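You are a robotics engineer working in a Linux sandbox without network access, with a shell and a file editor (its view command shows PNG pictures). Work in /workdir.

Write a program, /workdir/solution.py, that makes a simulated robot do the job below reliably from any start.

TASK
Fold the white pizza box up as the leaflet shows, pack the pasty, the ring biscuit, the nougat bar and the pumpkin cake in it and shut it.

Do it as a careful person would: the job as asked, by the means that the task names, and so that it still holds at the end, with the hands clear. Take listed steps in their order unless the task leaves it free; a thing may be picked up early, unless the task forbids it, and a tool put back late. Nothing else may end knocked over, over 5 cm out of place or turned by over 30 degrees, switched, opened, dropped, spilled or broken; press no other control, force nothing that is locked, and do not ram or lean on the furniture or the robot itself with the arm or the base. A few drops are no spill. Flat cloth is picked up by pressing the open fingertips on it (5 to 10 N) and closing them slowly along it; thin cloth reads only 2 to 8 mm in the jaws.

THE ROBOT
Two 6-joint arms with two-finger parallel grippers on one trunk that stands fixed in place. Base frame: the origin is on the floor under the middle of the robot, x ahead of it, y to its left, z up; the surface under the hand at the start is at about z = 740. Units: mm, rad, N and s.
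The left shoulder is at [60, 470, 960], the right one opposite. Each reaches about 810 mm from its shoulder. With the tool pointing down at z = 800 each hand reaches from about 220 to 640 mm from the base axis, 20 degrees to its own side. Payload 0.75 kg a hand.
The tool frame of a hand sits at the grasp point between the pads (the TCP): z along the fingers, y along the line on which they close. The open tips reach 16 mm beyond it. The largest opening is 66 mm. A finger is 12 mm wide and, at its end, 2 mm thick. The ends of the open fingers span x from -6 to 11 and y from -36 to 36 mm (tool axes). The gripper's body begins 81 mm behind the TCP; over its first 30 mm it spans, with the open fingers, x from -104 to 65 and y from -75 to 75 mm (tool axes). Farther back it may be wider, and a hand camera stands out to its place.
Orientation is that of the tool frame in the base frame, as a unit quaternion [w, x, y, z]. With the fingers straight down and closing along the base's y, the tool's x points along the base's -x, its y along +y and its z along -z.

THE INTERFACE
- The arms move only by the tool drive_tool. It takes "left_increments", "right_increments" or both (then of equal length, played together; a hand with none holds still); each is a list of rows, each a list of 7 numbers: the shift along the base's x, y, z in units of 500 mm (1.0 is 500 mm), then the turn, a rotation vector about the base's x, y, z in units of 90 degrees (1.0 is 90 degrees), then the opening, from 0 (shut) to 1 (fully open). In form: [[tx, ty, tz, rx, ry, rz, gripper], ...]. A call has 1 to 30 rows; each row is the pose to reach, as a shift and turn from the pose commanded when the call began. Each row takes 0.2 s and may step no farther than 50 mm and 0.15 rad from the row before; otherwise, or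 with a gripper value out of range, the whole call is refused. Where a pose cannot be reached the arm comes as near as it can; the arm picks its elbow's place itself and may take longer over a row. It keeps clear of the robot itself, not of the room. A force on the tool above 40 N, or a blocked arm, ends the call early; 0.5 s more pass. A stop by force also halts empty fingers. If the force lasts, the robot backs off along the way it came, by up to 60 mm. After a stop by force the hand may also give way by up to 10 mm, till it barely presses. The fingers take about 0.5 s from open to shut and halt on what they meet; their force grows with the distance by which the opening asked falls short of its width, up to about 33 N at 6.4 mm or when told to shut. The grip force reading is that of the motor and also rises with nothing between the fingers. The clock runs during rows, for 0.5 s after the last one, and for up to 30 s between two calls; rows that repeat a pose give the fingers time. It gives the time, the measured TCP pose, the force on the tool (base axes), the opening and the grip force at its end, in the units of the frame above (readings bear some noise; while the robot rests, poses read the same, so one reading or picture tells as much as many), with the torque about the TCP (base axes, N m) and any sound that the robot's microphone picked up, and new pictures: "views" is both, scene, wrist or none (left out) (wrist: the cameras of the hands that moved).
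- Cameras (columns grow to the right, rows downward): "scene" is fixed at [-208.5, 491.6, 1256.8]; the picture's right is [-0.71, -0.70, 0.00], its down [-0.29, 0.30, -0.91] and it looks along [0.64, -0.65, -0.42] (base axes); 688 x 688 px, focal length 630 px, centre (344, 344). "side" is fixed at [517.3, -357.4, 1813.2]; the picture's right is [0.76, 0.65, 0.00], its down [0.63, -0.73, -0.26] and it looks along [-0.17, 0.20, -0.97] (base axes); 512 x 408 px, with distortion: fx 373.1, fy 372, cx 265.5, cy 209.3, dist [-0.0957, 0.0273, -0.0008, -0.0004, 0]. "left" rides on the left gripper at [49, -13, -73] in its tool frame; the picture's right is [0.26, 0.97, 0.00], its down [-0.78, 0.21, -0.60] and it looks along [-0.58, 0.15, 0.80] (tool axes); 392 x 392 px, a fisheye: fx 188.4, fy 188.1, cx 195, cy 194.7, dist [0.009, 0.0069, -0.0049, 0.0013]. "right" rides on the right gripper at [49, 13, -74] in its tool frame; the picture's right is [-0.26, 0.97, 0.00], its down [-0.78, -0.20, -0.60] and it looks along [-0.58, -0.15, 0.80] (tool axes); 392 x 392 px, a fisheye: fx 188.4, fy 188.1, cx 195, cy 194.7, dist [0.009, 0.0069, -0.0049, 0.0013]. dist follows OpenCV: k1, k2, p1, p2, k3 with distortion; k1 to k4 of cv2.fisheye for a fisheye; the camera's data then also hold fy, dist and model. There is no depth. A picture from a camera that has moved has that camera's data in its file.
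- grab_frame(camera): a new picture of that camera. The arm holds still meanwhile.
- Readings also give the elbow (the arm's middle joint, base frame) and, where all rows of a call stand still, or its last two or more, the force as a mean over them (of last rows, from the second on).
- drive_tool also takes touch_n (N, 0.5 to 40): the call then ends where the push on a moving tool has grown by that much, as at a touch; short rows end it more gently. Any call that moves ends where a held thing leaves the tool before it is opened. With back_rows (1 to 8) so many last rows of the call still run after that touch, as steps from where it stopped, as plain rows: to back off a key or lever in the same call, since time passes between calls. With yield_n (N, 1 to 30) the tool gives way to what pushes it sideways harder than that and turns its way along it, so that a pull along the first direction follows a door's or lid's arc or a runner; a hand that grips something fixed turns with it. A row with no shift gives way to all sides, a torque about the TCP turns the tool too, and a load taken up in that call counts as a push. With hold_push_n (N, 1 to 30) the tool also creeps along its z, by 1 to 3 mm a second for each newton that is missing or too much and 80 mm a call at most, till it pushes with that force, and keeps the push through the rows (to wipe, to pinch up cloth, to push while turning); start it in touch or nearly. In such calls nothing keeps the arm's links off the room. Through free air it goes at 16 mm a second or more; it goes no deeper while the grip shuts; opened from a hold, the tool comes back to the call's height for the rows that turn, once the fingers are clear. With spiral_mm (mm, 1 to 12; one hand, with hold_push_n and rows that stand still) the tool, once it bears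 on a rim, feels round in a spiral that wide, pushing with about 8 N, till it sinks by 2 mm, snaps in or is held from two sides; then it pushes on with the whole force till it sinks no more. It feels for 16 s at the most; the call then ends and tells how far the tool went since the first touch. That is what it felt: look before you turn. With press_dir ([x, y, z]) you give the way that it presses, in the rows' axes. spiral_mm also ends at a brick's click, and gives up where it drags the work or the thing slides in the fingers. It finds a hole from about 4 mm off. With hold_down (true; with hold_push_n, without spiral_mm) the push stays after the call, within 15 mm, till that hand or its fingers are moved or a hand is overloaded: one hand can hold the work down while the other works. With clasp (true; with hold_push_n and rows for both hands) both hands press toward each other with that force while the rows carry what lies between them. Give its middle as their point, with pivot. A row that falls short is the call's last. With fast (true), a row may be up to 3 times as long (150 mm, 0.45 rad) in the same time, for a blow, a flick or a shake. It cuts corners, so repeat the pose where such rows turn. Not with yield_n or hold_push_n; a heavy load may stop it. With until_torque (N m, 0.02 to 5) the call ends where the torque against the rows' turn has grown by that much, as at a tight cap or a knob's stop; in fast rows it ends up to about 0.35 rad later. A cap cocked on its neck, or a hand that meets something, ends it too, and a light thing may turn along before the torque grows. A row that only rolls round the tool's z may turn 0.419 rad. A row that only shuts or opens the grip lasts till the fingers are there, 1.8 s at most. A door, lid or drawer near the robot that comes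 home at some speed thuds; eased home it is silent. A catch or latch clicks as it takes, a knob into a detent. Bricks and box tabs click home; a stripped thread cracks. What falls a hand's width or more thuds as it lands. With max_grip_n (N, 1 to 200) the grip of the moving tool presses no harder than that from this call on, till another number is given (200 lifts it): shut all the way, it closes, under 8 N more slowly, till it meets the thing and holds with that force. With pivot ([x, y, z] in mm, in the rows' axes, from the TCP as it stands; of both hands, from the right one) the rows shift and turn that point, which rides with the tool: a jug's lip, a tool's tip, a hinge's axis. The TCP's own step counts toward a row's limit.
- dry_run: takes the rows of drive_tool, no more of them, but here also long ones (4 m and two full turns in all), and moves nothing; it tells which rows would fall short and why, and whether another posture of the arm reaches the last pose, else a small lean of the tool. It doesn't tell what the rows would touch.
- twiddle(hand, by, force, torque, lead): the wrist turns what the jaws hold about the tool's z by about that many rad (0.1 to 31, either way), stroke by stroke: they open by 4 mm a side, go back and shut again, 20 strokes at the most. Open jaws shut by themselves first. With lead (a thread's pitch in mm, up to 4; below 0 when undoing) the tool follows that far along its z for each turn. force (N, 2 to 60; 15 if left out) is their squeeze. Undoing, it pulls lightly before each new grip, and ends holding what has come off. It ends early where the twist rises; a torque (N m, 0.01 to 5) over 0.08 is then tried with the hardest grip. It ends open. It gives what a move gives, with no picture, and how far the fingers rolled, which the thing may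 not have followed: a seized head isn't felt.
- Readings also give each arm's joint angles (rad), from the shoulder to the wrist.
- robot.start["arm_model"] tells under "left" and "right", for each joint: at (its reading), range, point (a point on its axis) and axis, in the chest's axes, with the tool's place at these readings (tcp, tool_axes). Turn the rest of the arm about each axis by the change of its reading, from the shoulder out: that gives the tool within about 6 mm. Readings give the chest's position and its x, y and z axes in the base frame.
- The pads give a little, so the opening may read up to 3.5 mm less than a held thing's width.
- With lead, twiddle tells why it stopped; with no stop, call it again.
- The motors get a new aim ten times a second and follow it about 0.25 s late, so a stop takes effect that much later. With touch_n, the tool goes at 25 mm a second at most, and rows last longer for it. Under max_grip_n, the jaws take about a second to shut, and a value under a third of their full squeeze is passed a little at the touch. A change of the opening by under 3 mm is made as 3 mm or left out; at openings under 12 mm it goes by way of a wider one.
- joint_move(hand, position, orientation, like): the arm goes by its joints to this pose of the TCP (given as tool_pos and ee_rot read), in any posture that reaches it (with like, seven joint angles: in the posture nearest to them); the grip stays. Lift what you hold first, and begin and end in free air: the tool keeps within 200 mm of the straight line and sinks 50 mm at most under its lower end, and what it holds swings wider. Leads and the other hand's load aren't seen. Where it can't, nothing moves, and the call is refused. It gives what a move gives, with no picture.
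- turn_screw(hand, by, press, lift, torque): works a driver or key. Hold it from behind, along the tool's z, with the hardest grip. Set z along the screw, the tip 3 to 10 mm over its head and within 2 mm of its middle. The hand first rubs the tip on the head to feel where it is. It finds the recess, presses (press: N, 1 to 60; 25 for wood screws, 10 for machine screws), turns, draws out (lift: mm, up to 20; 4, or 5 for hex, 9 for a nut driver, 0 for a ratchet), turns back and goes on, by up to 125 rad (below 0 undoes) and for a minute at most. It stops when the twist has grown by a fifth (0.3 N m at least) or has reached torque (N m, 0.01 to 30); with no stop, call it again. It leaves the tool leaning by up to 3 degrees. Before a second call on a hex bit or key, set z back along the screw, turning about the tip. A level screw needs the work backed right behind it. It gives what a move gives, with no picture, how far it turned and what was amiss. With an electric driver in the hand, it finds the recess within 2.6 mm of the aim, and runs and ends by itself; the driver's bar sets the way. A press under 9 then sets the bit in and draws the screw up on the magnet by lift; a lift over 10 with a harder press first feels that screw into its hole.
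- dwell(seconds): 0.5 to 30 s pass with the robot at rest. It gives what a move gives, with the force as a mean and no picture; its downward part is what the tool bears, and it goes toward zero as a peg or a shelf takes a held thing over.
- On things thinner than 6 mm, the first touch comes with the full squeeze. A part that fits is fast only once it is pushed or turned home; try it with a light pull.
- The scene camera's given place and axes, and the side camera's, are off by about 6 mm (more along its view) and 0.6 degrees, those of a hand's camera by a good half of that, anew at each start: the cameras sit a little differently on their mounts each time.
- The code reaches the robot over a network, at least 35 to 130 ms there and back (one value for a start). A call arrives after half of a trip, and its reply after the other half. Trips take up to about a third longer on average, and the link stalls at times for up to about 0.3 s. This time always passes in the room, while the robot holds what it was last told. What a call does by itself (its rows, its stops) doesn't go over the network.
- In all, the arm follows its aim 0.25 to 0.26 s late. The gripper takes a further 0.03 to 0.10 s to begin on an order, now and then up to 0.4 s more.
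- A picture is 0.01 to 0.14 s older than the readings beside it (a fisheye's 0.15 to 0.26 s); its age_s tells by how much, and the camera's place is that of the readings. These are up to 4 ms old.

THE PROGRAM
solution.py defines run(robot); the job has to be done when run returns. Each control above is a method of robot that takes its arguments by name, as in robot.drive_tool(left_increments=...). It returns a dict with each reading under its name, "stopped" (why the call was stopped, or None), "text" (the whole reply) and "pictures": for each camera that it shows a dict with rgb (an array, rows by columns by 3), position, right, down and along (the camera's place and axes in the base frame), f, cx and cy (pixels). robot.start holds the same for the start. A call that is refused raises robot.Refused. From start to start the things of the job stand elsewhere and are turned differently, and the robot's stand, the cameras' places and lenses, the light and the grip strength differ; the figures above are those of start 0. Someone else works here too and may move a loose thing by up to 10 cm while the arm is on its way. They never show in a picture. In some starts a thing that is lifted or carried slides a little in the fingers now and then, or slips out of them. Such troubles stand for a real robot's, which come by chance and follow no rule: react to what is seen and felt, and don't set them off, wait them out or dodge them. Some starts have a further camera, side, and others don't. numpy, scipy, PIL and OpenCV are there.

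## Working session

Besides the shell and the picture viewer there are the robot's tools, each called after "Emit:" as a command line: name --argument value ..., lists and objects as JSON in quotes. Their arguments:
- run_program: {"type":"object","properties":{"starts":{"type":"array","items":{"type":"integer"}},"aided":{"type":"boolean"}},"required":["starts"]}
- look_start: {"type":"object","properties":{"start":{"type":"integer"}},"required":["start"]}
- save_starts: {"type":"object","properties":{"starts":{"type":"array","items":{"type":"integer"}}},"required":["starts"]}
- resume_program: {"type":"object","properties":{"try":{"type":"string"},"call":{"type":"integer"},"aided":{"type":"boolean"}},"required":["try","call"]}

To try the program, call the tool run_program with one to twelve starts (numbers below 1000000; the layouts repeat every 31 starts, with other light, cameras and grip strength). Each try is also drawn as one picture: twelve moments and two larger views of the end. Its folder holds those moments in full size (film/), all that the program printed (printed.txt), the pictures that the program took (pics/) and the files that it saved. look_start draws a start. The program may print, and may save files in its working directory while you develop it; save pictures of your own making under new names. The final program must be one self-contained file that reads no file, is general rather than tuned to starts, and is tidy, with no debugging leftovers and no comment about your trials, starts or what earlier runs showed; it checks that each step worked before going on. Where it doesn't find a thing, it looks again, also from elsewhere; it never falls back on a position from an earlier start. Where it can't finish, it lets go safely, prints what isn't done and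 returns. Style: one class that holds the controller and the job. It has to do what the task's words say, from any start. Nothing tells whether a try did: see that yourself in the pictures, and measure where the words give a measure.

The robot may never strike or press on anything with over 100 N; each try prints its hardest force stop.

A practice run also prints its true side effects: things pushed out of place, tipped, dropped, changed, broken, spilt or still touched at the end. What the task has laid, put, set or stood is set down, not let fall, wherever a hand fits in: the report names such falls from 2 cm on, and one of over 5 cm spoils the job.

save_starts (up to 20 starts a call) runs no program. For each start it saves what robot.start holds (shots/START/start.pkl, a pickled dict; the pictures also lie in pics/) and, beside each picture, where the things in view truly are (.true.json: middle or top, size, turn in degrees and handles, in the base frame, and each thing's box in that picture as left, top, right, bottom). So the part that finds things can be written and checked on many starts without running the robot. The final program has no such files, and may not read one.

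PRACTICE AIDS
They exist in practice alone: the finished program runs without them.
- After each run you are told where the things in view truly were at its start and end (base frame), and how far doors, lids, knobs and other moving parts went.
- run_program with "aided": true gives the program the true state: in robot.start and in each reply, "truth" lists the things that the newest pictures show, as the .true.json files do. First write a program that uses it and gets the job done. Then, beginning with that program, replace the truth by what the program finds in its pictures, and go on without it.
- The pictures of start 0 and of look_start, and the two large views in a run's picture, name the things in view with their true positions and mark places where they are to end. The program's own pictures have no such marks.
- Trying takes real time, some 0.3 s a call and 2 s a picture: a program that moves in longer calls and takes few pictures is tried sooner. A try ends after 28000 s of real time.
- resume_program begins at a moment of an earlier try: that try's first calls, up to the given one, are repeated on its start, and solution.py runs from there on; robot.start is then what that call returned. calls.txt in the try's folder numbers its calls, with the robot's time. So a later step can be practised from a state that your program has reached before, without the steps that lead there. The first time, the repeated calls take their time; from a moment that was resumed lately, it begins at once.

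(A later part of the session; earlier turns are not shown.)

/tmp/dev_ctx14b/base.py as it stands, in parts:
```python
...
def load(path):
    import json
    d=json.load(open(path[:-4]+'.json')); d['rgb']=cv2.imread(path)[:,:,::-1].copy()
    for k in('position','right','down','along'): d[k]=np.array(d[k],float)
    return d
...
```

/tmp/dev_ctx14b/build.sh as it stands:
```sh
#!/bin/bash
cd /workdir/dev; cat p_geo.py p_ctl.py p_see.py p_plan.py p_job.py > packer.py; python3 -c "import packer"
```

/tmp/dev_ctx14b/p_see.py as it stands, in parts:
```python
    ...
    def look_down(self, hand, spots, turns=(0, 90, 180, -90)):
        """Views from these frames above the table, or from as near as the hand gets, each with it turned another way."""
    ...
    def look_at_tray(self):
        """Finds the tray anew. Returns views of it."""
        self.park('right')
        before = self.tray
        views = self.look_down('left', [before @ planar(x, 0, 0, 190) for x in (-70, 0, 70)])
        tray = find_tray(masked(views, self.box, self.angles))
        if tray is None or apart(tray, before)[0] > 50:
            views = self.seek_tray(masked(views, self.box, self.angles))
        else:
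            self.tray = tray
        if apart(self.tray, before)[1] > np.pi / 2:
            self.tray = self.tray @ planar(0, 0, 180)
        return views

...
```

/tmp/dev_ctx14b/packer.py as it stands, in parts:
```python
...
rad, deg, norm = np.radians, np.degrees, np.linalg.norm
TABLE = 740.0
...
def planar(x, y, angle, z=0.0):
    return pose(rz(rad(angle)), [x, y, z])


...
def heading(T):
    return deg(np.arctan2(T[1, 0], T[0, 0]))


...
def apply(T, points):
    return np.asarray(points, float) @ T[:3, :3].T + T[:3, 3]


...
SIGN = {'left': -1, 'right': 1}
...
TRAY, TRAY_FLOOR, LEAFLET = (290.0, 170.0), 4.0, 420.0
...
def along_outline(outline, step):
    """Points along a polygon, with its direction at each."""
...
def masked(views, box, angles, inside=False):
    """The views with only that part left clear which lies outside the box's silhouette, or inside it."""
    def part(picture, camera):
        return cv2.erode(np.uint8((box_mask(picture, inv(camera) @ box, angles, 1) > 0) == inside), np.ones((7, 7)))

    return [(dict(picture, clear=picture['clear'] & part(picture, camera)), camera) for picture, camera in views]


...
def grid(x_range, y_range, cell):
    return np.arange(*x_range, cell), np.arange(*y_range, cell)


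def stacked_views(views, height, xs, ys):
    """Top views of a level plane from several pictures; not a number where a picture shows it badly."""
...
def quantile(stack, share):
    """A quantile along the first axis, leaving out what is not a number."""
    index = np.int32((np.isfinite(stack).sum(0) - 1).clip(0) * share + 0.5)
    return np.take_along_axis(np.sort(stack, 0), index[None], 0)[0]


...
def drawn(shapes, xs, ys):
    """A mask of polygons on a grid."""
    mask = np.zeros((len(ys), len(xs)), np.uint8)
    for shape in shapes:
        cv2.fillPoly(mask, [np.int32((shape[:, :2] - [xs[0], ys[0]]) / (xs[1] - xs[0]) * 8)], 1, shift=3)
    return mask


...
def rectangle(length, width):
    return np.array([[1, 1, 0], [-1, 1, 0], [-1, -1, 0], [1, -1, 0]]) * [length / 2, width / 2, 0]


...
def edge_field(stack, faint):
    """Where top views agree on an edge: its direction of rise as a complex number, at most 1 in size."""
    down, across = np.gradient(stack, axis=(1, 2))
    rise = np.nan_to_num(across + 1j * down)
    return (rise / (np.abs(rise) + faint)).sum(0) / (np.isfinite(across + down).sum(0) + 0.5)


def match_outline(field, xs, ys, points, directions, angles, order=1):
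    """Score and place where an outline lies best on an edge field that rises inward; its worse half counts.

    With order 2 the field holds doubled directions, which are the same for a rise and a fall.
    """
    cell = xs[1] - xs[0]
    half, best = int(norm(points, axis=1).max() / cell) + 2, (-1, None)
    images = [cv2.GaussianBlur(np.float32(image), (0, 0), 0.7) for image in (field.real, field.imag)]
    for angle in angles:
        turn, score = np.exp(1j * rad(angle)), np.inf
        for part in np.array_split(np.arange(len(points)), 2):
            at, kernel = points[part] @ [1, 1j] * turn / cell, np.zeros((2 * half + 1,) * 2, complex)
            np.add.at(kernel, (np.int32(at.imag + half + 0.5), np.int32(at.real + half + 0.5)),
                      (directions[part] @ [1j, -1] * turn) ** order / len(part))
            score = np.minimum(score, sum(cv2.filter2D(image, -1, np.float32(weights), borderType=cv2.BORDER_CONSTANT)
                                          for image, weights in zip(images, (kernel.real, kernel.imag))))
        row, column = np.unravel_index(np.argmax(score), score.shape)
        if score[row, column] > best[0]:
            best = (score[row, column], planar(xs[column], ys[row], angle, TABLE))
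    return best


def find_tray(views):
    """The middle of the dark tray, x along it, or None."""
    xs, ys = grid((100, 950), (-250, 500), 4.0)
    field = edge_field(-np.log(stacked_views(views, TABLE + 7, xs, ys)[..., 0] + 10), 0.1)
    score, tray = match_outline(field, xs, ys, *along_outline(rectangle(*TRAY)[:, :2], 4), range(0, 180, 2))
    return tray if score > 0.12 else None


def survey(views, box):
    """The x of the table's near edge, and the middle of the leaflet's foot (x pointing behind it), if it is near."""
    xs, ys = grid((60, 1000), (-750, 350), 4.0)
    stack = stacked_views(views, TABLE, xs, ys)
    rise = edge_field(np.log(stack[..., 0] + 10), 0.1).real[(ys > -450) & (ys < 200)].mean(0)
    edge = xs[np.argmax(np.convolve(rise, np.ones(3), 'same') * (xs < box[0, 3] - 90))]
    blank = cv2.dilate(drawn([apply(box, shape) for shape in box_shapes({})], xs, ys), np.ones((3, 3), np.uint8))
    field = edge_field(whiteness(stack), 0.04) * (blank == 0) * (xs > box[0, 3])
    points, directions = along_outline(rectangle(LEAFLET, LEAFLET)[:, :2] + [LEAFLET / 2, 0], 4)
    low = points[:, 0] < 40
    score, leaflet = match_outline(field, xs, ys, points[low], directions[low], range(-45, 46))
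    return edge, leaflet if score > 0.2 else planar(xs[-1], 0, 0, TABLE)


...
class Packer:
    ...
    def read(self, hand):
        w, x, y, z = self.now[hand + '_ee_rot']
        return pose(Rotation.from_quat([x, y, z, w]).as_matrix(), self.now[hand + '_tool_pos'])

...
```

```bash
cd /workdir; grep -n "tray\|spot\|again" runs/099_start377/out.txt | head -50; cat dev/t28.py | head -40; cd dev; python - <<'E'
import pickle,numpy as np
L=pickle.load(open('/workdir/runs/099_start377/log.pkl','rb'))
print([(e['n'],e['name'][0]) for e in L if e['name']=='left'])
E
```

```text
26:spot 762 past 150 0.5 [  53.  -267.1] -48
27:tray [-50. -20.] [359.6 166.8] 84 [442.0, 193.0] -109.0
35:tray [-120.  -20.] [400.8  57.7] 92 [340.0, 18.0] -132.0
36:tray [ 80. -60.] [396.  42.] 84 [526.0, 101.0] -152.0
37:tray [-50.  10.] [404.6  45.6] 86 [386.0, 53.0] -159.0
38:tray [120. -60.] [396.  42.] 84 [441.0, 25.0] -163.0
39:tray [-70.  60.] [396.  42.] 84 [381.0, 66.0] -168.0
40:tray [120. -60.] [396.  42.] 84 [423.0, 32.0] -172.0
41:again 985 the tray does not go back to its place
43:tray [-90.  50.] [396.  42.] 84 [388.0, 58.0] -176.0
44:tray [120. -60.] [396.  42.] 84 [413.0, 39.0] -178.0
45:tray [-20.  50.] [396.  42.] 84 [395.0, 72.0] -180.0
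46:tray [ 20. -50.] [396.  42.] 84 [403.0, 48.0] -180.0
from t24 import *
import t23,packer
def sets():
    out=[]
    for f in sorted(glob.glob('/workdir/runs/09[0-4]_*')):
        run=f.split('/')[-1];L=pickle.load(open(f+'/log.pkl','rb'))
        hi=[e for e in L if e['name']=='left' and abs(e['tool']['left'][2,3]-960)<14 and e['tool']['left'][2,2]<-.995 and e['tool']['left'][1,3]>100]
        k=run.split('_')[1]
        if len(hi)>=3 and k not in [o[0] for o in out]: out.append((k,[(e['p'],e['cam']) for e in hi[-3:]],hi[-1]['truth']))
    return out
def ev(a):
    k,V,tr=a;mid=np.array(tr['baking sheet']['centre'],float);tk=[];s=k
    for n in ORDER:
        sc,T=find_food(n,V,mid,165,tk);sc2,_=find_food(n,V,mid,165,tk+[planar(*tr[n]['centre'][:2],0)]);tk.append(T)
        s+=f" {n[:4]} {sc:.1f}/{sc2:.1f}"+('!' if norm(T[:2,3]-tr[n]['centre'][:2])>16 else '')
    return s
ORDER=list(TINTS)
if __name__=='__main__':
    from multiprocessing import Pool
    S=sets();pickle.dump(S,open('/tmp/S.pkl','wb'))
    for s in Pool(2).map(ev,S): print(s)
[(31, 'l'), (33, 'l'), (35, 'l'), (37, 'l'), (39, 'l'), (41, 'l'), (43, 'l'), (45, 'l'), (49, 'l'), (51, 'l'), (53, 'l'), (751, 'l'), (753, 'l'), (755, 'l'), (758, 'l'), (760, 'l'), (762, 'l'), (764, 'l'), (766, 'l'), (768, 'l'), (771, 'l'), (781, 'l'), (783, 'l'), (785, 'l'), (787, 'l'), (789, 'l'), (791, 'l'), (810, 'l'), (820, 'l'), (826, 'l'), (828, 'l'), (835, 'l'), (841, 'l'), (844, 'l'), (854, 'l'), (860, 'l'), (863, 'l'), (870, 'l'), (876, 'l'), (903, 'l'), (905, 'l'), (908, 'l'), (910, 'l'), (912, 'l'), (914, 'l'), (921, 'l'), (923, 'l'), (925, 'l'), (927, 'l'), (929, 'l'), (931, 'l'), (938, 'l'), (940, 'l'), (943, 'l'), (950, 'l'), (952, 'l'), (954, 'l'), (956, 'l'), (958, 'l'), (960, 'l'), (969, 'l'), (971, 'l'), (974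, 'l'), (981, 'l'), (983, 'l'), (985, 'l'), (1003, 'l'), (1005, 'l'), (1007, 'l'), (1014, 'l'), (1016, 'l'), (1018, 'l'), (1027, 'l'), (1029, 'l'), (1031, 'l'), (1038, 'l'), (1040, 'l'), (1042, 'l')]
```

```bash
cd /workdir/dev; cat > t40.py <<'E'
from packer import *
import pickle,sys
L=pickle.load(open('/workdir/runs/099_start377/log.pkl','rb'))
def V(ns): return [(e['p'],e['cam']) for e in L if e['n'] in ns]
xs, ys = grid((100, 950), (-250, 500), 2.0)
rows=[]
for ns in ([e['n'] for e in L if e['n']<=53],(751,753,755),(751,753,755,758,760,762)):
    v=V(ns);st=stacked_views(v,TABLE+7,xs,ys);im=np.nan_to_num(quantile(st,0.5)).astype(np.uint8).copy()
    t=[e for e in L if e['n']==ns[-1]][0]['truth']['baking sheet'];print(t['centre'],t['yaw'],t.get('size'))
    T=find_tray(v);print(None if T is None else (T[:2,3],heading(T)))
    if T is not None: cv2.polylines(im,[np.int32((apply(T,rectangle(*TRAY))[:,:2]-[xs[0],ys[0]])/2)],True,(255,0,0))
    cv2.polylines(im,[np.int32((apply(planar(*t['centre'][:2],t['yaw']),rectangle(*TRAY))[:,:2]-[xs[0],ys[0]])/2)],True,(0,255,0))
    rows.append(im)
a=np.hstack(rows)
b=np.hstack([e['p']['rgb'] for e in L if e['n'] in (751,753,755)]);b=cv2.resize(b,(a.shape[1],int(b.shape[0]*a.shape[1]/b.shape[1])))
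cv2.imwrite('/tmp/a.png',np.vstack([a,b])[...,::-1])
E
python t40.py
```

```text
[464.0, 80.0, 744.0] -98.0 [170.0, 290.0, 8.0]
(array([460.,  74.]), np.float64(172.0))
[464.0, 80.0, 744.0] -98.0 [170.0, 290.0, 8.0]
(array([400.,  38.]), np.float64(84.0))
[464.0, 80.0, 744.0] -98.0 [170.0, 290.0, 8.0]
(array([396.,  42.]), np.float64(84.0))
```

View /tmp/a.png

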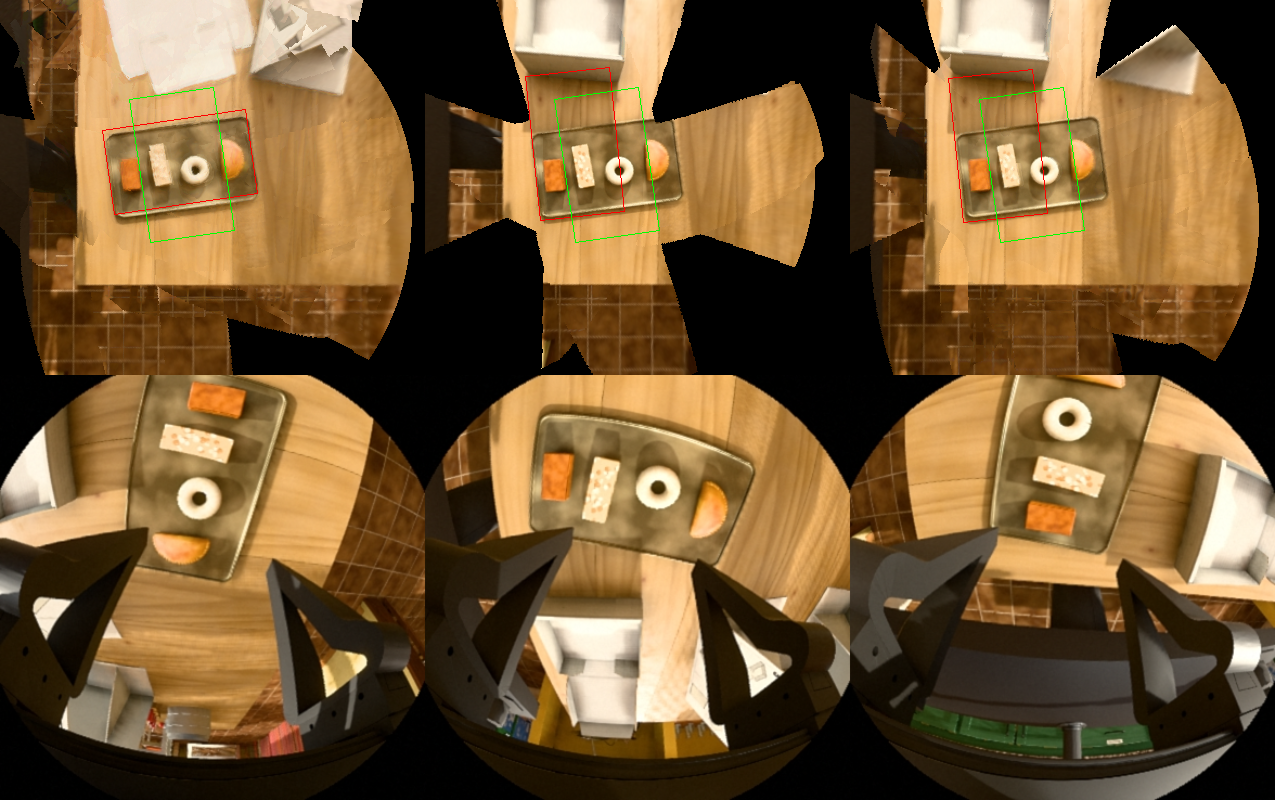

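```bash
cd /workdir/dev; cat > t41.py <<'E'
from packer import *
import pickle,glob,sys
out=[]
for f in sorted(glob.glob('/workdir/runs/09[0-9]_*')):
    try: L=pickle.load(open(f+'/log.pkl','rb'))
    except Exception: continue
    run=f.split('/')[-1]
    first=[i for i,e in enumerate(L) if e['name']=='left' and e['n']<70 and abs(e['tool']['left'][2,3]-960)<14 and e['tool']['left'][2,2]<-.995 and e['tool']['left'][1,3]>100]
    def slim(e): return ({k:v for k,v in e['p'].items() if k not in('smooth','truth')},e['cam'])
    if len(first)>=3 and 'baking sheet' in L[first[-1]]['truth']:
        out.append((run,'first',[slim(e) for e in L[:first[-1]+1] if e['name'] in SIGN and False]+[slim(L[i]) for i in first[-3:]],L[first[-1]]['truth']['baking sheet'],L[first[-1]]['box'],L[first[-1]]['angles']))
    i=0;cnt=0
    while i<len(L)-2:
        g=L[i:i+3]
        if all(e['name']=='left' and e['n']>100 and abs(e['tool']['left'][2,3]-930)<6 and e['tool']['left'][2,2]<-.99 for e in g) and g[2]['n']-g[0]['n']<8 and cnt<4:
            out.append((run,g[2]['n'],[slim(e) for e in g],g[2]['truth']['baking sheet'],g[2]['box'],g[2]['angles']));i+=3;cnt+=1
        else: i+=1
print(len(out),sum(o[1]=='first' for o in out))
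pickle.dump(out,open('/tmp/trays.pkl','wb'))
E
python t41.py; ls -la /tmp/trays.pkl; free -g | head -2
```

```text
130 64
-rw-r--r-- 1 agent agent 240048793 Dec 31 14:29 /tmp/trays.pkl
               total        used        free      shared  buff/cache   available
Mem:               3           0           0           0           3           3
```

```bash
cd /workdir/dev; cat > t42.py <<'E'
from packer import *
import pickle,sys
D=pickle.load(open('/tmp/trays.pkl','rb'))
xs, ys = grid((100, 950), (-250, 500), 4.0)
S=[]
for run,n,v,t,box,ang in D:
    st=stacked_views(masked(v,box,ang),TABLE+7,xs,ys)
    S.append((run,n,np.float16(st),planar(*t['centre'][:2],t['yaw']+90)))
pickle.dump(S,open('/tmp/trayS.pkl','wb'))
ims=[];seen=set()
for run,n,st,T in S:
    k=run.split('_')[1]
    if k in seen or n=='first': continue
    seen.add(k)
    im=np.nan_to_num(quantile(np.float32(st),0.5)).astype(np.uint8).copy()
    cv2.polylines(im,[np.int32((apply(T,rectangle(*TRAY))[:,:2]-[xs[0],ys[0]])/4)],True,(0,255,0));ims.append(im[20:170,10:170])
print(len(ims))
ims+=[ims[0]*0]*(-len(ims)%7)
cv2.imwrite('/tmp/a.png',np.vstack([np.hstack(ims[i:i+7]) for i in range(0,len(ims),7)])[...,::-1])
E
python t42.py
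```

```text
25
```

View /tmp/a.png

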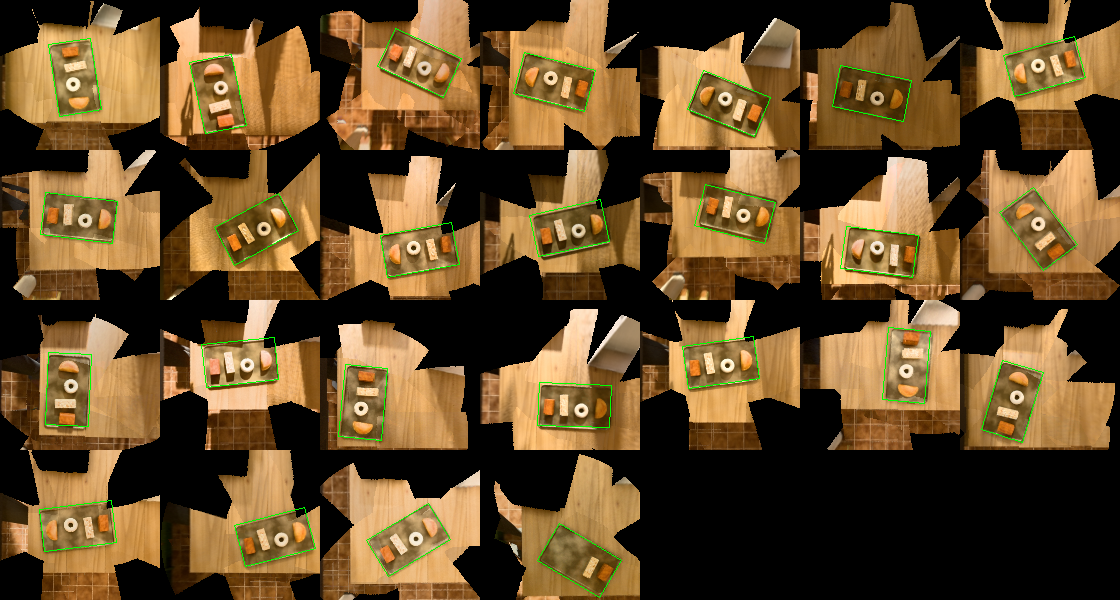

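```bash
cd /workdir/dev; cat > t43.py <<'E'
from packer import *
import pickle,sys
S=pickle.load(open('/tmp/trayS.pkl','rb'))
xs, ys = grid((100, 950), (-250, 500), 4.0)
def maps(field, points, directions, angles, parts=2):
    cell = xs[1] - xs[0]
    half = int(norm(points, axis=1).max() / cell) + 2
    images = [cv2.GaussianBlur(np.float32(image), (0, 0), 0.7) for image in (field.real, field.imag)]
    out=[]
    for angle in angles:
        turn, score = np.exp(1j * rad(angle)), np.inf
        for part in np.array_split(np.arange(len(points)), parts):
            at, kernel = points[part] @ [1, 1j] * turn / cell, np.zeros((2 * half + 1,) * 2, complex)
            np.add.at(kernel, (np.int32(at.imag + half + 0.5), np.int32(at.real + half + 0.5)), (directions[part] @ [1j, -1] * turn) / len(part))
            score = np.minimum(score, sum(cv2.filter2D(image, -1, np.float32(weights), borderType=cv2.BORDER_CONSTANT) for image, weights in zip(images, (kernel.real, kernel.imag))))
        out.append(score)
    return np.array(out)
A=np.arange(0,180,4)
def region(image,band=20):
    cell=4.;half=int((170+band)/cell)+1;span=np.arange(-half,half+1)*cell;out=[]
    for a in A:
        R=apply(planar(0,0,a),rectangle(*TRAY));inside=drawn([R],span,span)
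        around=drawn([apply(planar(0,0,a),rectangle(TRAY[0]+2*band,TRAY[1]+2*band))],span,span)-inside
        inside=inside-drawn([apply(planar(0,0,a),rectangle(TRAY[0]-2*band,TRAY[1]-2*band))],span,span)
        out.append(cv2.filter2D(np.float32(np.nan_to_num(image)),-1,np.float32(inside/inside.sum()-around/around.sum()),borderType=cv2.BORDER_CONSTANT))
    return np.array(out)
O=along_outline(rectangle(*TRAY)[:, :2], 4)
def lg(st,i): return np.log(st[...,i]+10)
def reg(st):
    f=quantile(st[...,0]-st[...,1],0.5);m=np.nanmedian(f);return region(np.clip((0.65*m-f)/(0.15*m),-1,1)*(quantile(st[...,0],.5)<190))
VAR={'old':lambda st:maps(edge_field(-lg(st,0),0.1),*O,A),
 'RG':lambda st:maps(edge_field(st[...,1]-st[...,0],6),*O,A),
 'R.8G':lambda st:maps(edge_field(.8*st[...,1]-st[...,0],8),*O,A),
 'lRG':lambda st:maps(edge_field(lg(st,1)-lg(st,0),.04),*O,A),
 'reg':reg}
def ev(s):
    run,n,st,T=s;st=np.float32(st);r=[]
    X,Y=np.meshgrid(xs,ys);near=(np.hypot(X-T[0,3],Y-T[1,3])<25)[None]&(np.abs((A-heading(T)+90)%180-90)<10)[:,None,None]
    far=(np.hypot(X-T[0,3],Y-T[1,3])>45)[None]|(np.abs((A-heading(T)+90)%180-90)>25)[:,None,None]
    for k,f in VAR.items():
        m=f(st);r.append((m[near].max(),m[far].max()))
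    return r
if __name__=='__main__':
    from multiprocessing import Pool
    R=np.array(Pool(2).map(ev,S));np.set_printoptions(precision=2,suppress=True,linewidth=200)
    for j,k in enumerate(VAR):
        ratio=R[:,j,0]/R[:,j,1];o=np.argsort(ratio)[:6]
        print(k,'true',np.percentile(R[:,j,0],[0,5,50]),'false',np.percentile(R[:,j,1],[50,95,100]),'ratio',np.percentile(ratio,[0,5,50]),[(S[i][0][4:],S[i][1],round(ratio[i],2)) for i in o])
E
time OMP_NUM_THREADS=1 python t43.py
```

```text
old true [0.1  0.16 0.24] false [0.16 0.21 0.25] ratio [0.85 1.04 1.46] [('start377', 908, np.float32(0.85)), ('start11', 'first', np.float32(0.9)), ('start345', 'first', np.float32(0.93)), ('start310', 828, np.float32(0.96)), ('start377', 755, np.float32(0.96)), ('start377', 'first', np.float32(0.99))]
RG true [0.15 0.23 0.33] false [0.19 0.22 0.24] ratio [1.18 1.37 1.7 ] [('start345', 'first', np.float32(1.18)), ('start401', 'first', np.float32(1.21)), ('start13', 'first', np.float32(1.24)), ('start356', 861, np.float32(1.27)), ('start13', 'first', np.float32(1.3)), ('start357', 'first', np.float32(1.34))]
R.8G true [0.13 0.2  0.27] false [0.17 0.22 0.24] ratio [0.88 1.23 1.68] [('start345', 802, np.float32(0.88)), ('start345', 918, np.float32(1.09)), ('start377', 908, np.float32(1.14)), ('start361', 960, np.float32(1.16)), ('start310', 828, np.float32(1.21)), ('start345', 788, np.float32(1.21))]
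lRG true [0.02 0.03 0.1 ] false [0.15 0.19 0.21] ratio [0.1  0.15 0.71] [('start361', 960, np.float32(0.1)), ('start13', 'first', np.float32(0.12)), ('start13', 'first', np.float32(0.12)), ('start361', 'first', np.float32(0.13)), ('start345', 'first', np.float32(0.14)), ('start361', 'first', np.float32(0.14))]
reg true [-0.01  0.02  0.44] false [0.45 0.59 0.86] ratio [-0.03  0.04  1.01] [('start345', 802, np.float32(-0.03)), ('start313', 'first', np.float32(-0.01)), ('start23', 'first', np.float32(0.0)), ('start13', 'first', np.float32(0.02)), ('start13', 'first', np.float32(0.03)), ('start17', 'first', np.float32(0.04))]
real	1m40.668s
user	3m10.005s
sys	0m0.966s
```

```bash
cd /workdir/dev; cat > t44.py <<'E'
from t43 import *
import t43
from scipy.ndimage import gaussian_filter
def B(x,s): return gaussian_filter(x,(0,s,s))
def d(st): return st[...,1]-st[...,0]
t43.VAR.clear();t43.VAR.update({
 'RGb':lambda st:maps(edge_field(B(d(st),1.2),4),*O,A),
 'RGb2':lambda st:maps(edge_field(B(d(st),1.2),1.5),*O,A),
 'RG2':lambda st:maps(edge_field(d(st),2.5),*O,A),
 'oldb':lambda st:maps(edge_field(B(-lg(st,0),1.2),0.04),*O,A),
 'RB':lambda st:maps(edge_field(st[...,2]-st[...,0],6),*O,A),
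 'RGBb':lambda st:maps(edge_field(B(st[...,2]+st[...,1]-2*st[...,0],1.0),6),*O,A),
 })
if __name__=='__main__':
    from multiprocessing import Pool
    R=np.array(Pool(2).map(ev,S));np.set_printoptions(precision=2,suppress=True,linewidth=200)
    for j,k in enumerate(t43.VAR):
        ratio=R[:,j,0]/R[:,j,1];o=np.argsort(ratio)[:4]
        print(k,'true',np.percentile(R[:,j,0],[0,5,50]),'false',np.percentile(R[:,j,1],[50,95,100]),'ratio',np.percentile(ratio,[0,5,50]),[(S[i][0][9:],S[i][1],round(float(ratio[i]),2)) for i in o])
E
time OMP_NUM_THREADS=1 python t44.py
```

```text
RGb true [0.15 0.24 0.32] false [0.21 0.24 0.25] ratio [1.05 1.24 1.62] [('345', 'first', 1.05), ('356', 861, 1.11), ('13', 'first', 1.2), ('379', 'first', 1.21)]
RGb2 true [0.22 0.34 0.46] false [0.3  0.34 0.38] ratio [1.08 1.29 1.59] [('345', 'first', 1.08), ('356', 861, 1.09), ('11', 'first', 1.24), ('379', 'first', 1.27)]
RG2 true [0.2  0.32 0.45] false [0.27 0.3  0.33] ratio [1.17 1.36 1.71] [('401', 'first', 1.17), ('345', 'first', 1.22), ('13', 'first', 1.26), ('345', 788, 1.26)]
oldb true [0.12 0.21 0.33] false [0.22 0.28 0.34] ratio [0.82 1.11 1.51] [('377', 908, 0.82), ('310', 828, 0.87), ('345', 802, 0.96), ('7', 'first', 1.02)]
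RB true [0.12 0.25 0.39] false [0.22 0.27 0.28] ratio [0.79 1.32 1.72] [('345', 'first', 0.79), ('345', 788, 1.18), ('11', 'first', 1.29), ('345', 918, 1.3)]
RGBb true [0.16 0.29 0.42] false [0.26 0.3  0.34] ratio [0.89 1.34 1.66] [('345', 'first', 0.89), ('345', 788, 1.2), ('345', 802, 1.22), ('353', 727, 1.28)]
real	1m57.883s
user	3m43.241s
sys	0m0.476s
```

```bash
cd /workdir/dev; cat > t45.py <<'E'
from t43 import *
import t43
def d(st): return st[...,1]-st[...,0]
def sides(field):
    P,D=O;out=[]
    for k in ([-1,0],[0,-1],[1,0],[0,1]):
        m=D@k>.9;out.append(maps(field,P[m],D[m],A,1))
    return np.array(out)
def ev(s):
    run,n,st,T=s;st=np.float32(st);r=[]
    X,Y=np.meshgrid(xs,ys);near=(np.hypot(X-T[0,3],Y-T[1,3])<25)[None]&(np.abs((A-heading(T)+90)%180-90)<10)[:,None,None]
    far=(np.hypot(X-T[0,3],Y-T[1,3])>45)[None]|(np.abs((A-heading(T)+90)%180-90)>25)[:,None,None]
    s4=sides(edge_field(d(st),4));so=np.sort(s4,0)
    for m in (so[0],so[1],so[:2].mean(0),so[:3].mean(0),so.mean(0),np.sqrt(np.maximum(so,0)+.02).mean(0)**2,np.minimum(s4[0]+s4[2],s4[1]+s4[3])/2):
        r.append((m[near].max(),m[far].max()))
    return r
if __name__=='__main__':
    from multiprocessing import Pool
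    R=np.array(Pool(2).map(ev,S));np.set_printoptions(precision=2,suppress=True,linewidth=200)
    for j,k in enumerate('min 2nd low2 low3 mean sqrt pairs'.split()):
        ratio=R[:,j,0]/R[:,j,1];o=np.argsort(ratio)[:4]
        print(k,'true',np.percentile(R[:,j,0],[0,5,50]),'false',np.percentile(R[:,j,1],[50,95,100]),'ratio',np.percentile(ratio,[0,5,50]),[(S[i][0][9:],S[i][1],round(float(ratio[i]),2)) for i in o])
E
time OMP_NUM_THREADS=1 python t45.py
```

```text
min true [0.1  0.19 0.35] false [0.09 0.15 0.16] ratio [1.03 1.8  3.58] [('356', 861, 1.03), ('345', 'first', 1.15), ('401', 'first', 1.45), ('345', 802, 1.45)]
2nd true [0.18 0.32 0.42] false [0.25 0.27 0.29] ratio [1.14 1.33 1.68] [('13', 'first', 1.14), ('345', 'first', 1.15), ('13', 'first', 1.18), ('377', 908, 1.25)]
low2 true [0.13 0.25 0.37] false [0.13 0.17 0.19] ratio [1.04 1.85 2.95] [('345', 'first', 1.04), ('401', 'first', 1.23), ('13', 'first', 1.58), ('345', 788, 1.73)]
low3 true [0.18 0.28 0.39] false [0.18 0.21 0.23] ratio [1.24 1.69 2.16] [('345', 'first', 1.24), ('401', 'first', 1.29), ('27', 'first', 1.66), ('345', 802, 1.67)]
mean true [0.23 0.32 0.41] false [0.23 0.25 0.27] ratio [1.13 1.58 1.8 ] [('345', 'first', 1.13), ('401', 'first', 1.45), ('345', 802, 1.46), ('13', 'first', 1.51)]
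sqrt true [0.22 0.33 0.43] false [0.22 0.25 0.28] ratio [1.18 1.61 1.97] [('345', 'first', 1.18), ('401', 'first', 1.39), ('345', 802, 1.45), ('13', 'first', 1.48)]
pairs true [0.18 0.28 0.39] false [0.16 0.21 0.23] ratio [0.98 1.67 2.33] [('345', 'first', 0.98), ('13', 'first', 1.42), ('13', 'first', 1.46), ('345', 802, 1.51)]
real	0m47.467s
user	1m27.399s
sys	0m2.619s
```

```bash
cd /workdir/dev; python - <<'E'
s=open('p_geo.py').read()
a=s.index("def match_outline(");b=s.index("def survey(")
s=s[:a]+'''def match_outline(field, xs, ys, points, directions, angles, parts):
    """Score and place where an outline lies best on an edge field that rises inward.

    The outline is cut into so many parts, and the best one doesn't count.
    """
    cell = xs[1] - xs[0]
    half, best = int(norm(points, axis=1).max() / cell) + 2, (-1, None)
    images = [cv2.GaussianBlur(np.float32(image), (0, 0), 0.7) for image in (field.real, field.imag)]
    for angle in angles:
        turn, scores = np.exp(1j * rad(angle)), []
        for part in np.array_split(np.arange(len(points)), parts):
            at, kernel = points[part] @ [1, 1j] * turn / cell, np.zeros((2 * half + 1,) * 2, complex)
            np.add.at(kernel, (np.int32(at.imag + half + 0.5), np.int32(at.real + half + 0.5)),
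                      directions[part] @ [1j, -1] * turn / len(part))
            scores.append(sum(cv2.filter2D(image, -1, np.float32(weights), borderType=cv2.BORDER_CONSTANT)
                              for image, weights in zip(images, (kernel.real, kernel.imag))))
        score = np.sort(scores, 0)[:-1].mean(0)
        row, column = np.unravel_index(np.argmax(score), score.shape)
        if score[row, column] > best[0]:
            best = (score[row, column], planar(xs[column], ys[row], angle, TABLE))
    return best


def find_tray(views, angles=range(0, 180, 2)):
    """The middle of the tray, which is greyer than the table, with x along it at one of these angles; or None."""
    xs, ys = grid((100, 950), (-250, 500), 4.0)
    field = edge_field(stacked_views(views, TABLE + 7, xs, ys) @ [-1, 1, 0], 4)
    score, tray = match_outline(field, xs, ys, *along_outline(rectangle(*TRAY)[:, :2], 4), angles, 4)
    return tray if score > 0.17 else None


'''+s[b:]
s=s.replace("directions[low], range(-45, 46))","directions[low], range(-45, 46), 2)")
open('p_geo.py','w').write(s)
E
grep -n "order" p_*.py | head; sh build.sh
cat > t46.py <<'E'
from packer import *
import pickle,glob,sys,packer
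xs, ys = grid((100, 950), (-250, 500), 4.0)
def sc(views):
    field = edge_field(stacked_views(views, TABLE + 7, xs, ys) @ [-1, 1, 0], 4)
    return match_outline(field, xs, ys, *along_outline(rectangle(*TRAY)[:, :2], 4), range(0,180,2), 4)
def ev(f):
    L=pickle.load(open(f+'/log.pkl','rb'));run=f.split('/')[-1]
    first=[i for i,e in enumerate(L) if e['name']=='left' and e['n']<70 and abs(e['tool']['left'][2,3]-960)<14 and e['tool']['left'][2,2]<-.995 and e['tool']['left'][1,3]>100]
    if len(first)<3: return
    t=L[first[-1]]['truth']['baking sheet'];T=planar(*t['centre'][:2],t['yaw']+90);o=[]
    allv=L[:first[-1]+1]
    for es in (allv[-3:],[e for e in allv if e['name']=='left'],allv):
        s,F=sc([(e['p'],e['cam']) for e in es]);o+=[s,norm((F-T)[:2,3]),(heading(F)-heading(T)+90)%180-90]
    return run,o
if __name__=='__main__':
    from multiprocessing import Pool
    R=[r for r in Pool(2).map(ev,sorted(glob.glob('/workdir/runs/09[5-9]_*'))) if r];M=np.array([r[1] for r in R]);np.set_printoptions(precision=2,suppress=True,linewidth=200)
    print(len(R));print(np.percentile(np.abs(M),[0,5,50,95,100],axis=0))
    for r in R:
        if min(r[1][::3])<.25 or max(r[1][1::3])>18: print(r[0],np.array(r[1]))
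E
time OMP_NUM_THREADS=1 python t46.py
```

```text
p_geo.py:459:    return inside & (map_coordinates(picture['clear'], [px[..., 1], px[..., 0]], order=0) > 0)
p_geo.py:484:    return map_coordinates(image, [px[..., 1], px[..., 0]], order=1, mode='nearest')
p_geo.py:689:                             borderType=cv2.BORDER_CONSTANT)
p_geo.py:740:            scores.append(sum(cv2.filter2D(image, -1, np.float32(weights), borderType=cv2.BORDER_CONSTANT)
p_geo.py:802:        share, total, squares = (cv2.filter2D(layer, -1, np.float32(mask / mask.sum()), borderType=cv2.BORDER_CONSTANT)
p_job.py:511:        """The steps of the job in their order, each with its name."""
28
[[ 0.22  2.24  0.    0.24  2.    0.    0.22  2.    0.  ]
 [ 0.27  2.44  0.    0.25  2.08  0.    0.24  2.44  0.  ]
 [ 0.4   5.46  1.    0.34  5.24  1.    0.34  5.24  1.  ]
 [ 0.46 10.56  1.65  0.43 10.03  1.65  0.43 10.03  1.65]
 [ 0.47 13.6   2.    0.45 14.04  2.    0.45 14.04  2.  ]]
099_start345 [0.22 3.16 0.   0.24 4.24 0.   0.22 4.24 0.  ]
099_start401 [ 0.24  8.54 -1.    0.24  8.54 -1.    0.24  8.54 -1.  ]
real	1m2.927s
user	2m1.180s
sys	0m2.482s
```

```bash
cd /workdir/dev; python - <<'E'
s=open('p_geo.py').read()
s=s.replace("return tray if score > 0.17 else None","return tray if score > 0.15 else None")
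open('p_geo.py','w').write(s)
s=open('p_see.py').read()
s=s.replace("""        views = self.look_down('left', [before @ planar(x, 0, 0, 190) for x in (-70, 0, 70)])
        tray = find_tray(masked(views, self.box, self.angles))
""","""        views = self.look_down('left', [before @ planar(x, 0, 0, 190) for x in (-70, 0, 70)])
        tray = find_tray(masked(views, self.box, self.angles), heading(before) + np.arange(-40, 41, 2))
""")
open('p_see.py','w').write(s)
E
sh build.sh; cat > t47.py <<'E'
from packer import *
import pickle
def ev(o):
    run,n,v,t,box,ang=o;T=planar(*t['centre'][:2],t['yaw']+90)
    F=find_tray(masked(v,box,ang))
    return (run,n,999,0) if F is None else (run,n,norm((F-T)[:2,3]),(heading(F)-heading(T)+90)%180-90)
if __name__=='__main__':
    R=[ev(o) for o in pickle.load(open('/tmp/trays.pkl','rb')) if o[1]!='first']
    print(len(R),np.percentile([r[2] for r in R],[50,90,100]),np.percentile([abs(r[3]) for r in R],[50,90,100]),[r for r in R if r[2]>14])
E
python t47.py; cat final.py; python final.py /tmp/final.py; wc /tmp/final.py; (python fake.py 0 5 12 2>&1 | tail -8)
```

```text
66 [ 4.29762079 10.31917277 15.62049935] [1. 2. 2.] [('098_start360', 777, np.float64(15.620499351813308), np.float64(-2.0)), ('098_start360', 886, np.float64(14.422205101855956), np.float64(0.0))]
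"""packer.py -> final solution without the logging calls"""
import re,sys
out=[]
for l in open('/workdir/dev/packer.py'):
    if re.match(r'\s*self\.(tell|say|food|located|spotted|checked)\(',l): continue
    out.append(l)
s=''.join(out).replace('except Trouble as trouble:\n                for hand','except Trouble:\n                for hand')
s=s.rstrip('\n')+'\n\n\ndef run(robot):\n    Packer(robot).run()\n'
open(sys.argv[1],'w').write(s)
  1946  13176 101505 /tmp/final.py
5 in4 tray3 lo >400,-196,-0 fo >440,-136,-15 br T130 >350,-76,15 pu >400,-196,5 T133 OK 40s
12 in4 tray3 lo >400,-196,0 fo >440,-136,-15 br >310,-88,0 pa T68 pu T66 OK 38s
```

```bash
cd /workdir/dev; sed -n 252,300p p_job.py; for k in 345 347 366 357 361 398 399 400 401 379 377 380; do echo "== $k"; grep -B1 -A2 "^STOP" ../runs/099_start$k/out.txt | cut -c1-170; done
```

```text
    def raise_back(self):
        """Lifts the lid by a wing, which bends the back wall up, while the left hand holds the box down."""
        self.make_room((0, -60), right={0: [holding_wing(0), holding_wing(85)]}, left={0: [holding_side()]})
        wing, side = self.on_box(holding_wing), self.on_box(holding_side)
        self.travel('right', wing(0, 55), 34)
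        self.travel('left', side(60), 34, over=130)
        self.check_box('right')
        for hand, T, grip in (('left', side(), 20), ('right', wing(0), 18)):
            self.line(hand, T, 34, learn=True)
            self.settle(hand, T)
            self.line(hand, T, 0, hold=3, onward=True, max_grip_n=grip)
        self.follow('left', [side()] * 3, press=[4, 8, 12], onward=True)
        for angle in (10, 20, 32, 45, 60, 75, 85):
            self.line('right', wing(angle), onward=True, step=4)
            self.tell(f'{angle}', 'right', 'back wall')
        self.call('dwell', seconds=3)
        self.follow('right', [wing(angle) for angle in range(85, 49, -5)], onward=True)
        self.line('right', wing(50), 34, hold=2, onward=True)
        self.leave('right', partial(wing, 50), 60)
        self.follow('left', [side()] * 3, press=[8, 4, 0], onward=True)
        self.line('left', side(), 34, hold=2, onward=True)
        self.leave('left', side, 60)
        for name in PANELS:
            if 'wing' in name or 'back ear' in name:
                self.expect(name, 92, 0.5)
        self.expect('back wall', 26, 15)
        self.expect('lid', -2, 3)
        self.locate((0, -100), (0, -200))
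        if self.angles['back wall'] + self.angles['lid'] < 12:
            raise Trouble('the back wall did not come up')

    # ------------------------------------------------------------ packing

    def plan_grasp(self, name):
        """The most upright poses in which the left hand takes a food and lays it in the box, or None.

        Its own place comes first, then other free ones, then the top of the food that took its place.
        """
        length, width, _, own = FOODS[name]
        free, opening = free_places(name, self.packed), min(width + 20, OPEN)
        places = [(place, CARD) for place in (*free[:1], *free[10::25])] + [(own, CARD + 21)] * bool(self.packed)
        others = {other: self.box @ T for other, T in self.packed.items()}
        for (place, level), lean in product(places, (0, 10, -10, 16, -16, 21, -21, 26, -26, 30, -30)):
            lays = [self.box @ T for T in laying(name, lean, place, level) if self.within_reach(self.box @ T)]
            takes = [self.foods[name] @ planar(0, 0, angle) @ holding_food(lean)
                     for angle in range(0, 360, 180 if length > width else 20) if lays]
            takes = [T for T in takes if off_walls(inv(self.box) @ T, opening) and self.within_reach(T)
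                     and clear_of(others, apply(T, TIP + [[0, opening / 2, 0], [0, -opening / 2, 0]]), 4).all()]
            if takes:
== 345
# StaRigSidUpr 360 t885 Ls85 Rs84 Lf87 Rf90 Lb89 Rb83
STOP 372 row 15 (right hand): F at 40 N 
again 372 the right hand was held up
# FolFroWalUp 446 t1093 Ls85 Rs83 Lf87 Rf90 F45 A78 B1
== 347
# StaRigSidUpr 428 t992 Ls85 Rs84 Lf86 Rf88 Lb88 Rb82
STOP 443 row 2 (right hand): F at 40 N 
again 443 the right hand was held up
STOP 466 row 2 (right hand): F at 40 N 
again 466 the right hand was held up
# FolFroWalUp 496 t1155 Ls84 Rs84 Lf86 Rf88 F43 A78 B1
== 366
== 357
== 361
== 398
== 399
# StaRigSidUpr 406 t966 Ls84 Rs81 Lf87 Rf88 Lb87 Rb82
STOP 419 row 1 (right hand): F at 47 N 
again 419 the right hand was held up
# FolFroWalUp 470 t1123 Ls84 Rs81 Lf87 Rf88 F44 A74 B0
== 400
# StaLefSidUpr 395 t954 Ls82 Rs81 Lf85 Rf88 Lb87 Rb83
STOP 410 row 15 (right hand): F at 40 N 
again 410 the right hand was held up
# FolFroWalUp 479 t1161 Ls81 Rs81 Lf85 Rf88 F45 A75 B1
== 401
move [ 457. -166.] 19 [ 430. -196.] 19 None
STOP 109 row 2 (right hand): F at 43 N 
again 109 the right hand was held up
# FolRigSidUp 147 t361 Ls0 Rs80 Lf0 Rf-0 Lb0 Rb-0
== 379
# StaRigSidUpr 357 t856 Ls82 Rs82 Lf85 Rf89 Lb87 Rb83
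STOP 371 row 2 (right hand): F at 44 N 
again 371 the right hand was held up
move [ 366. -279.] -13 [ 400. -196.] 5 left side
== 377
== 380
# StaRigSidUpr 459 t1074 Ls85 Rs80 Lf86 Rf88 Lb88 Rb82
STOP 471 row 18 (right hand): F at 40 N 
again 471 the right hand was held up
# FolFroWalUp 540 t1274 Ls84 Rs80 Lf87 Rf88 F47 A74 B1
```

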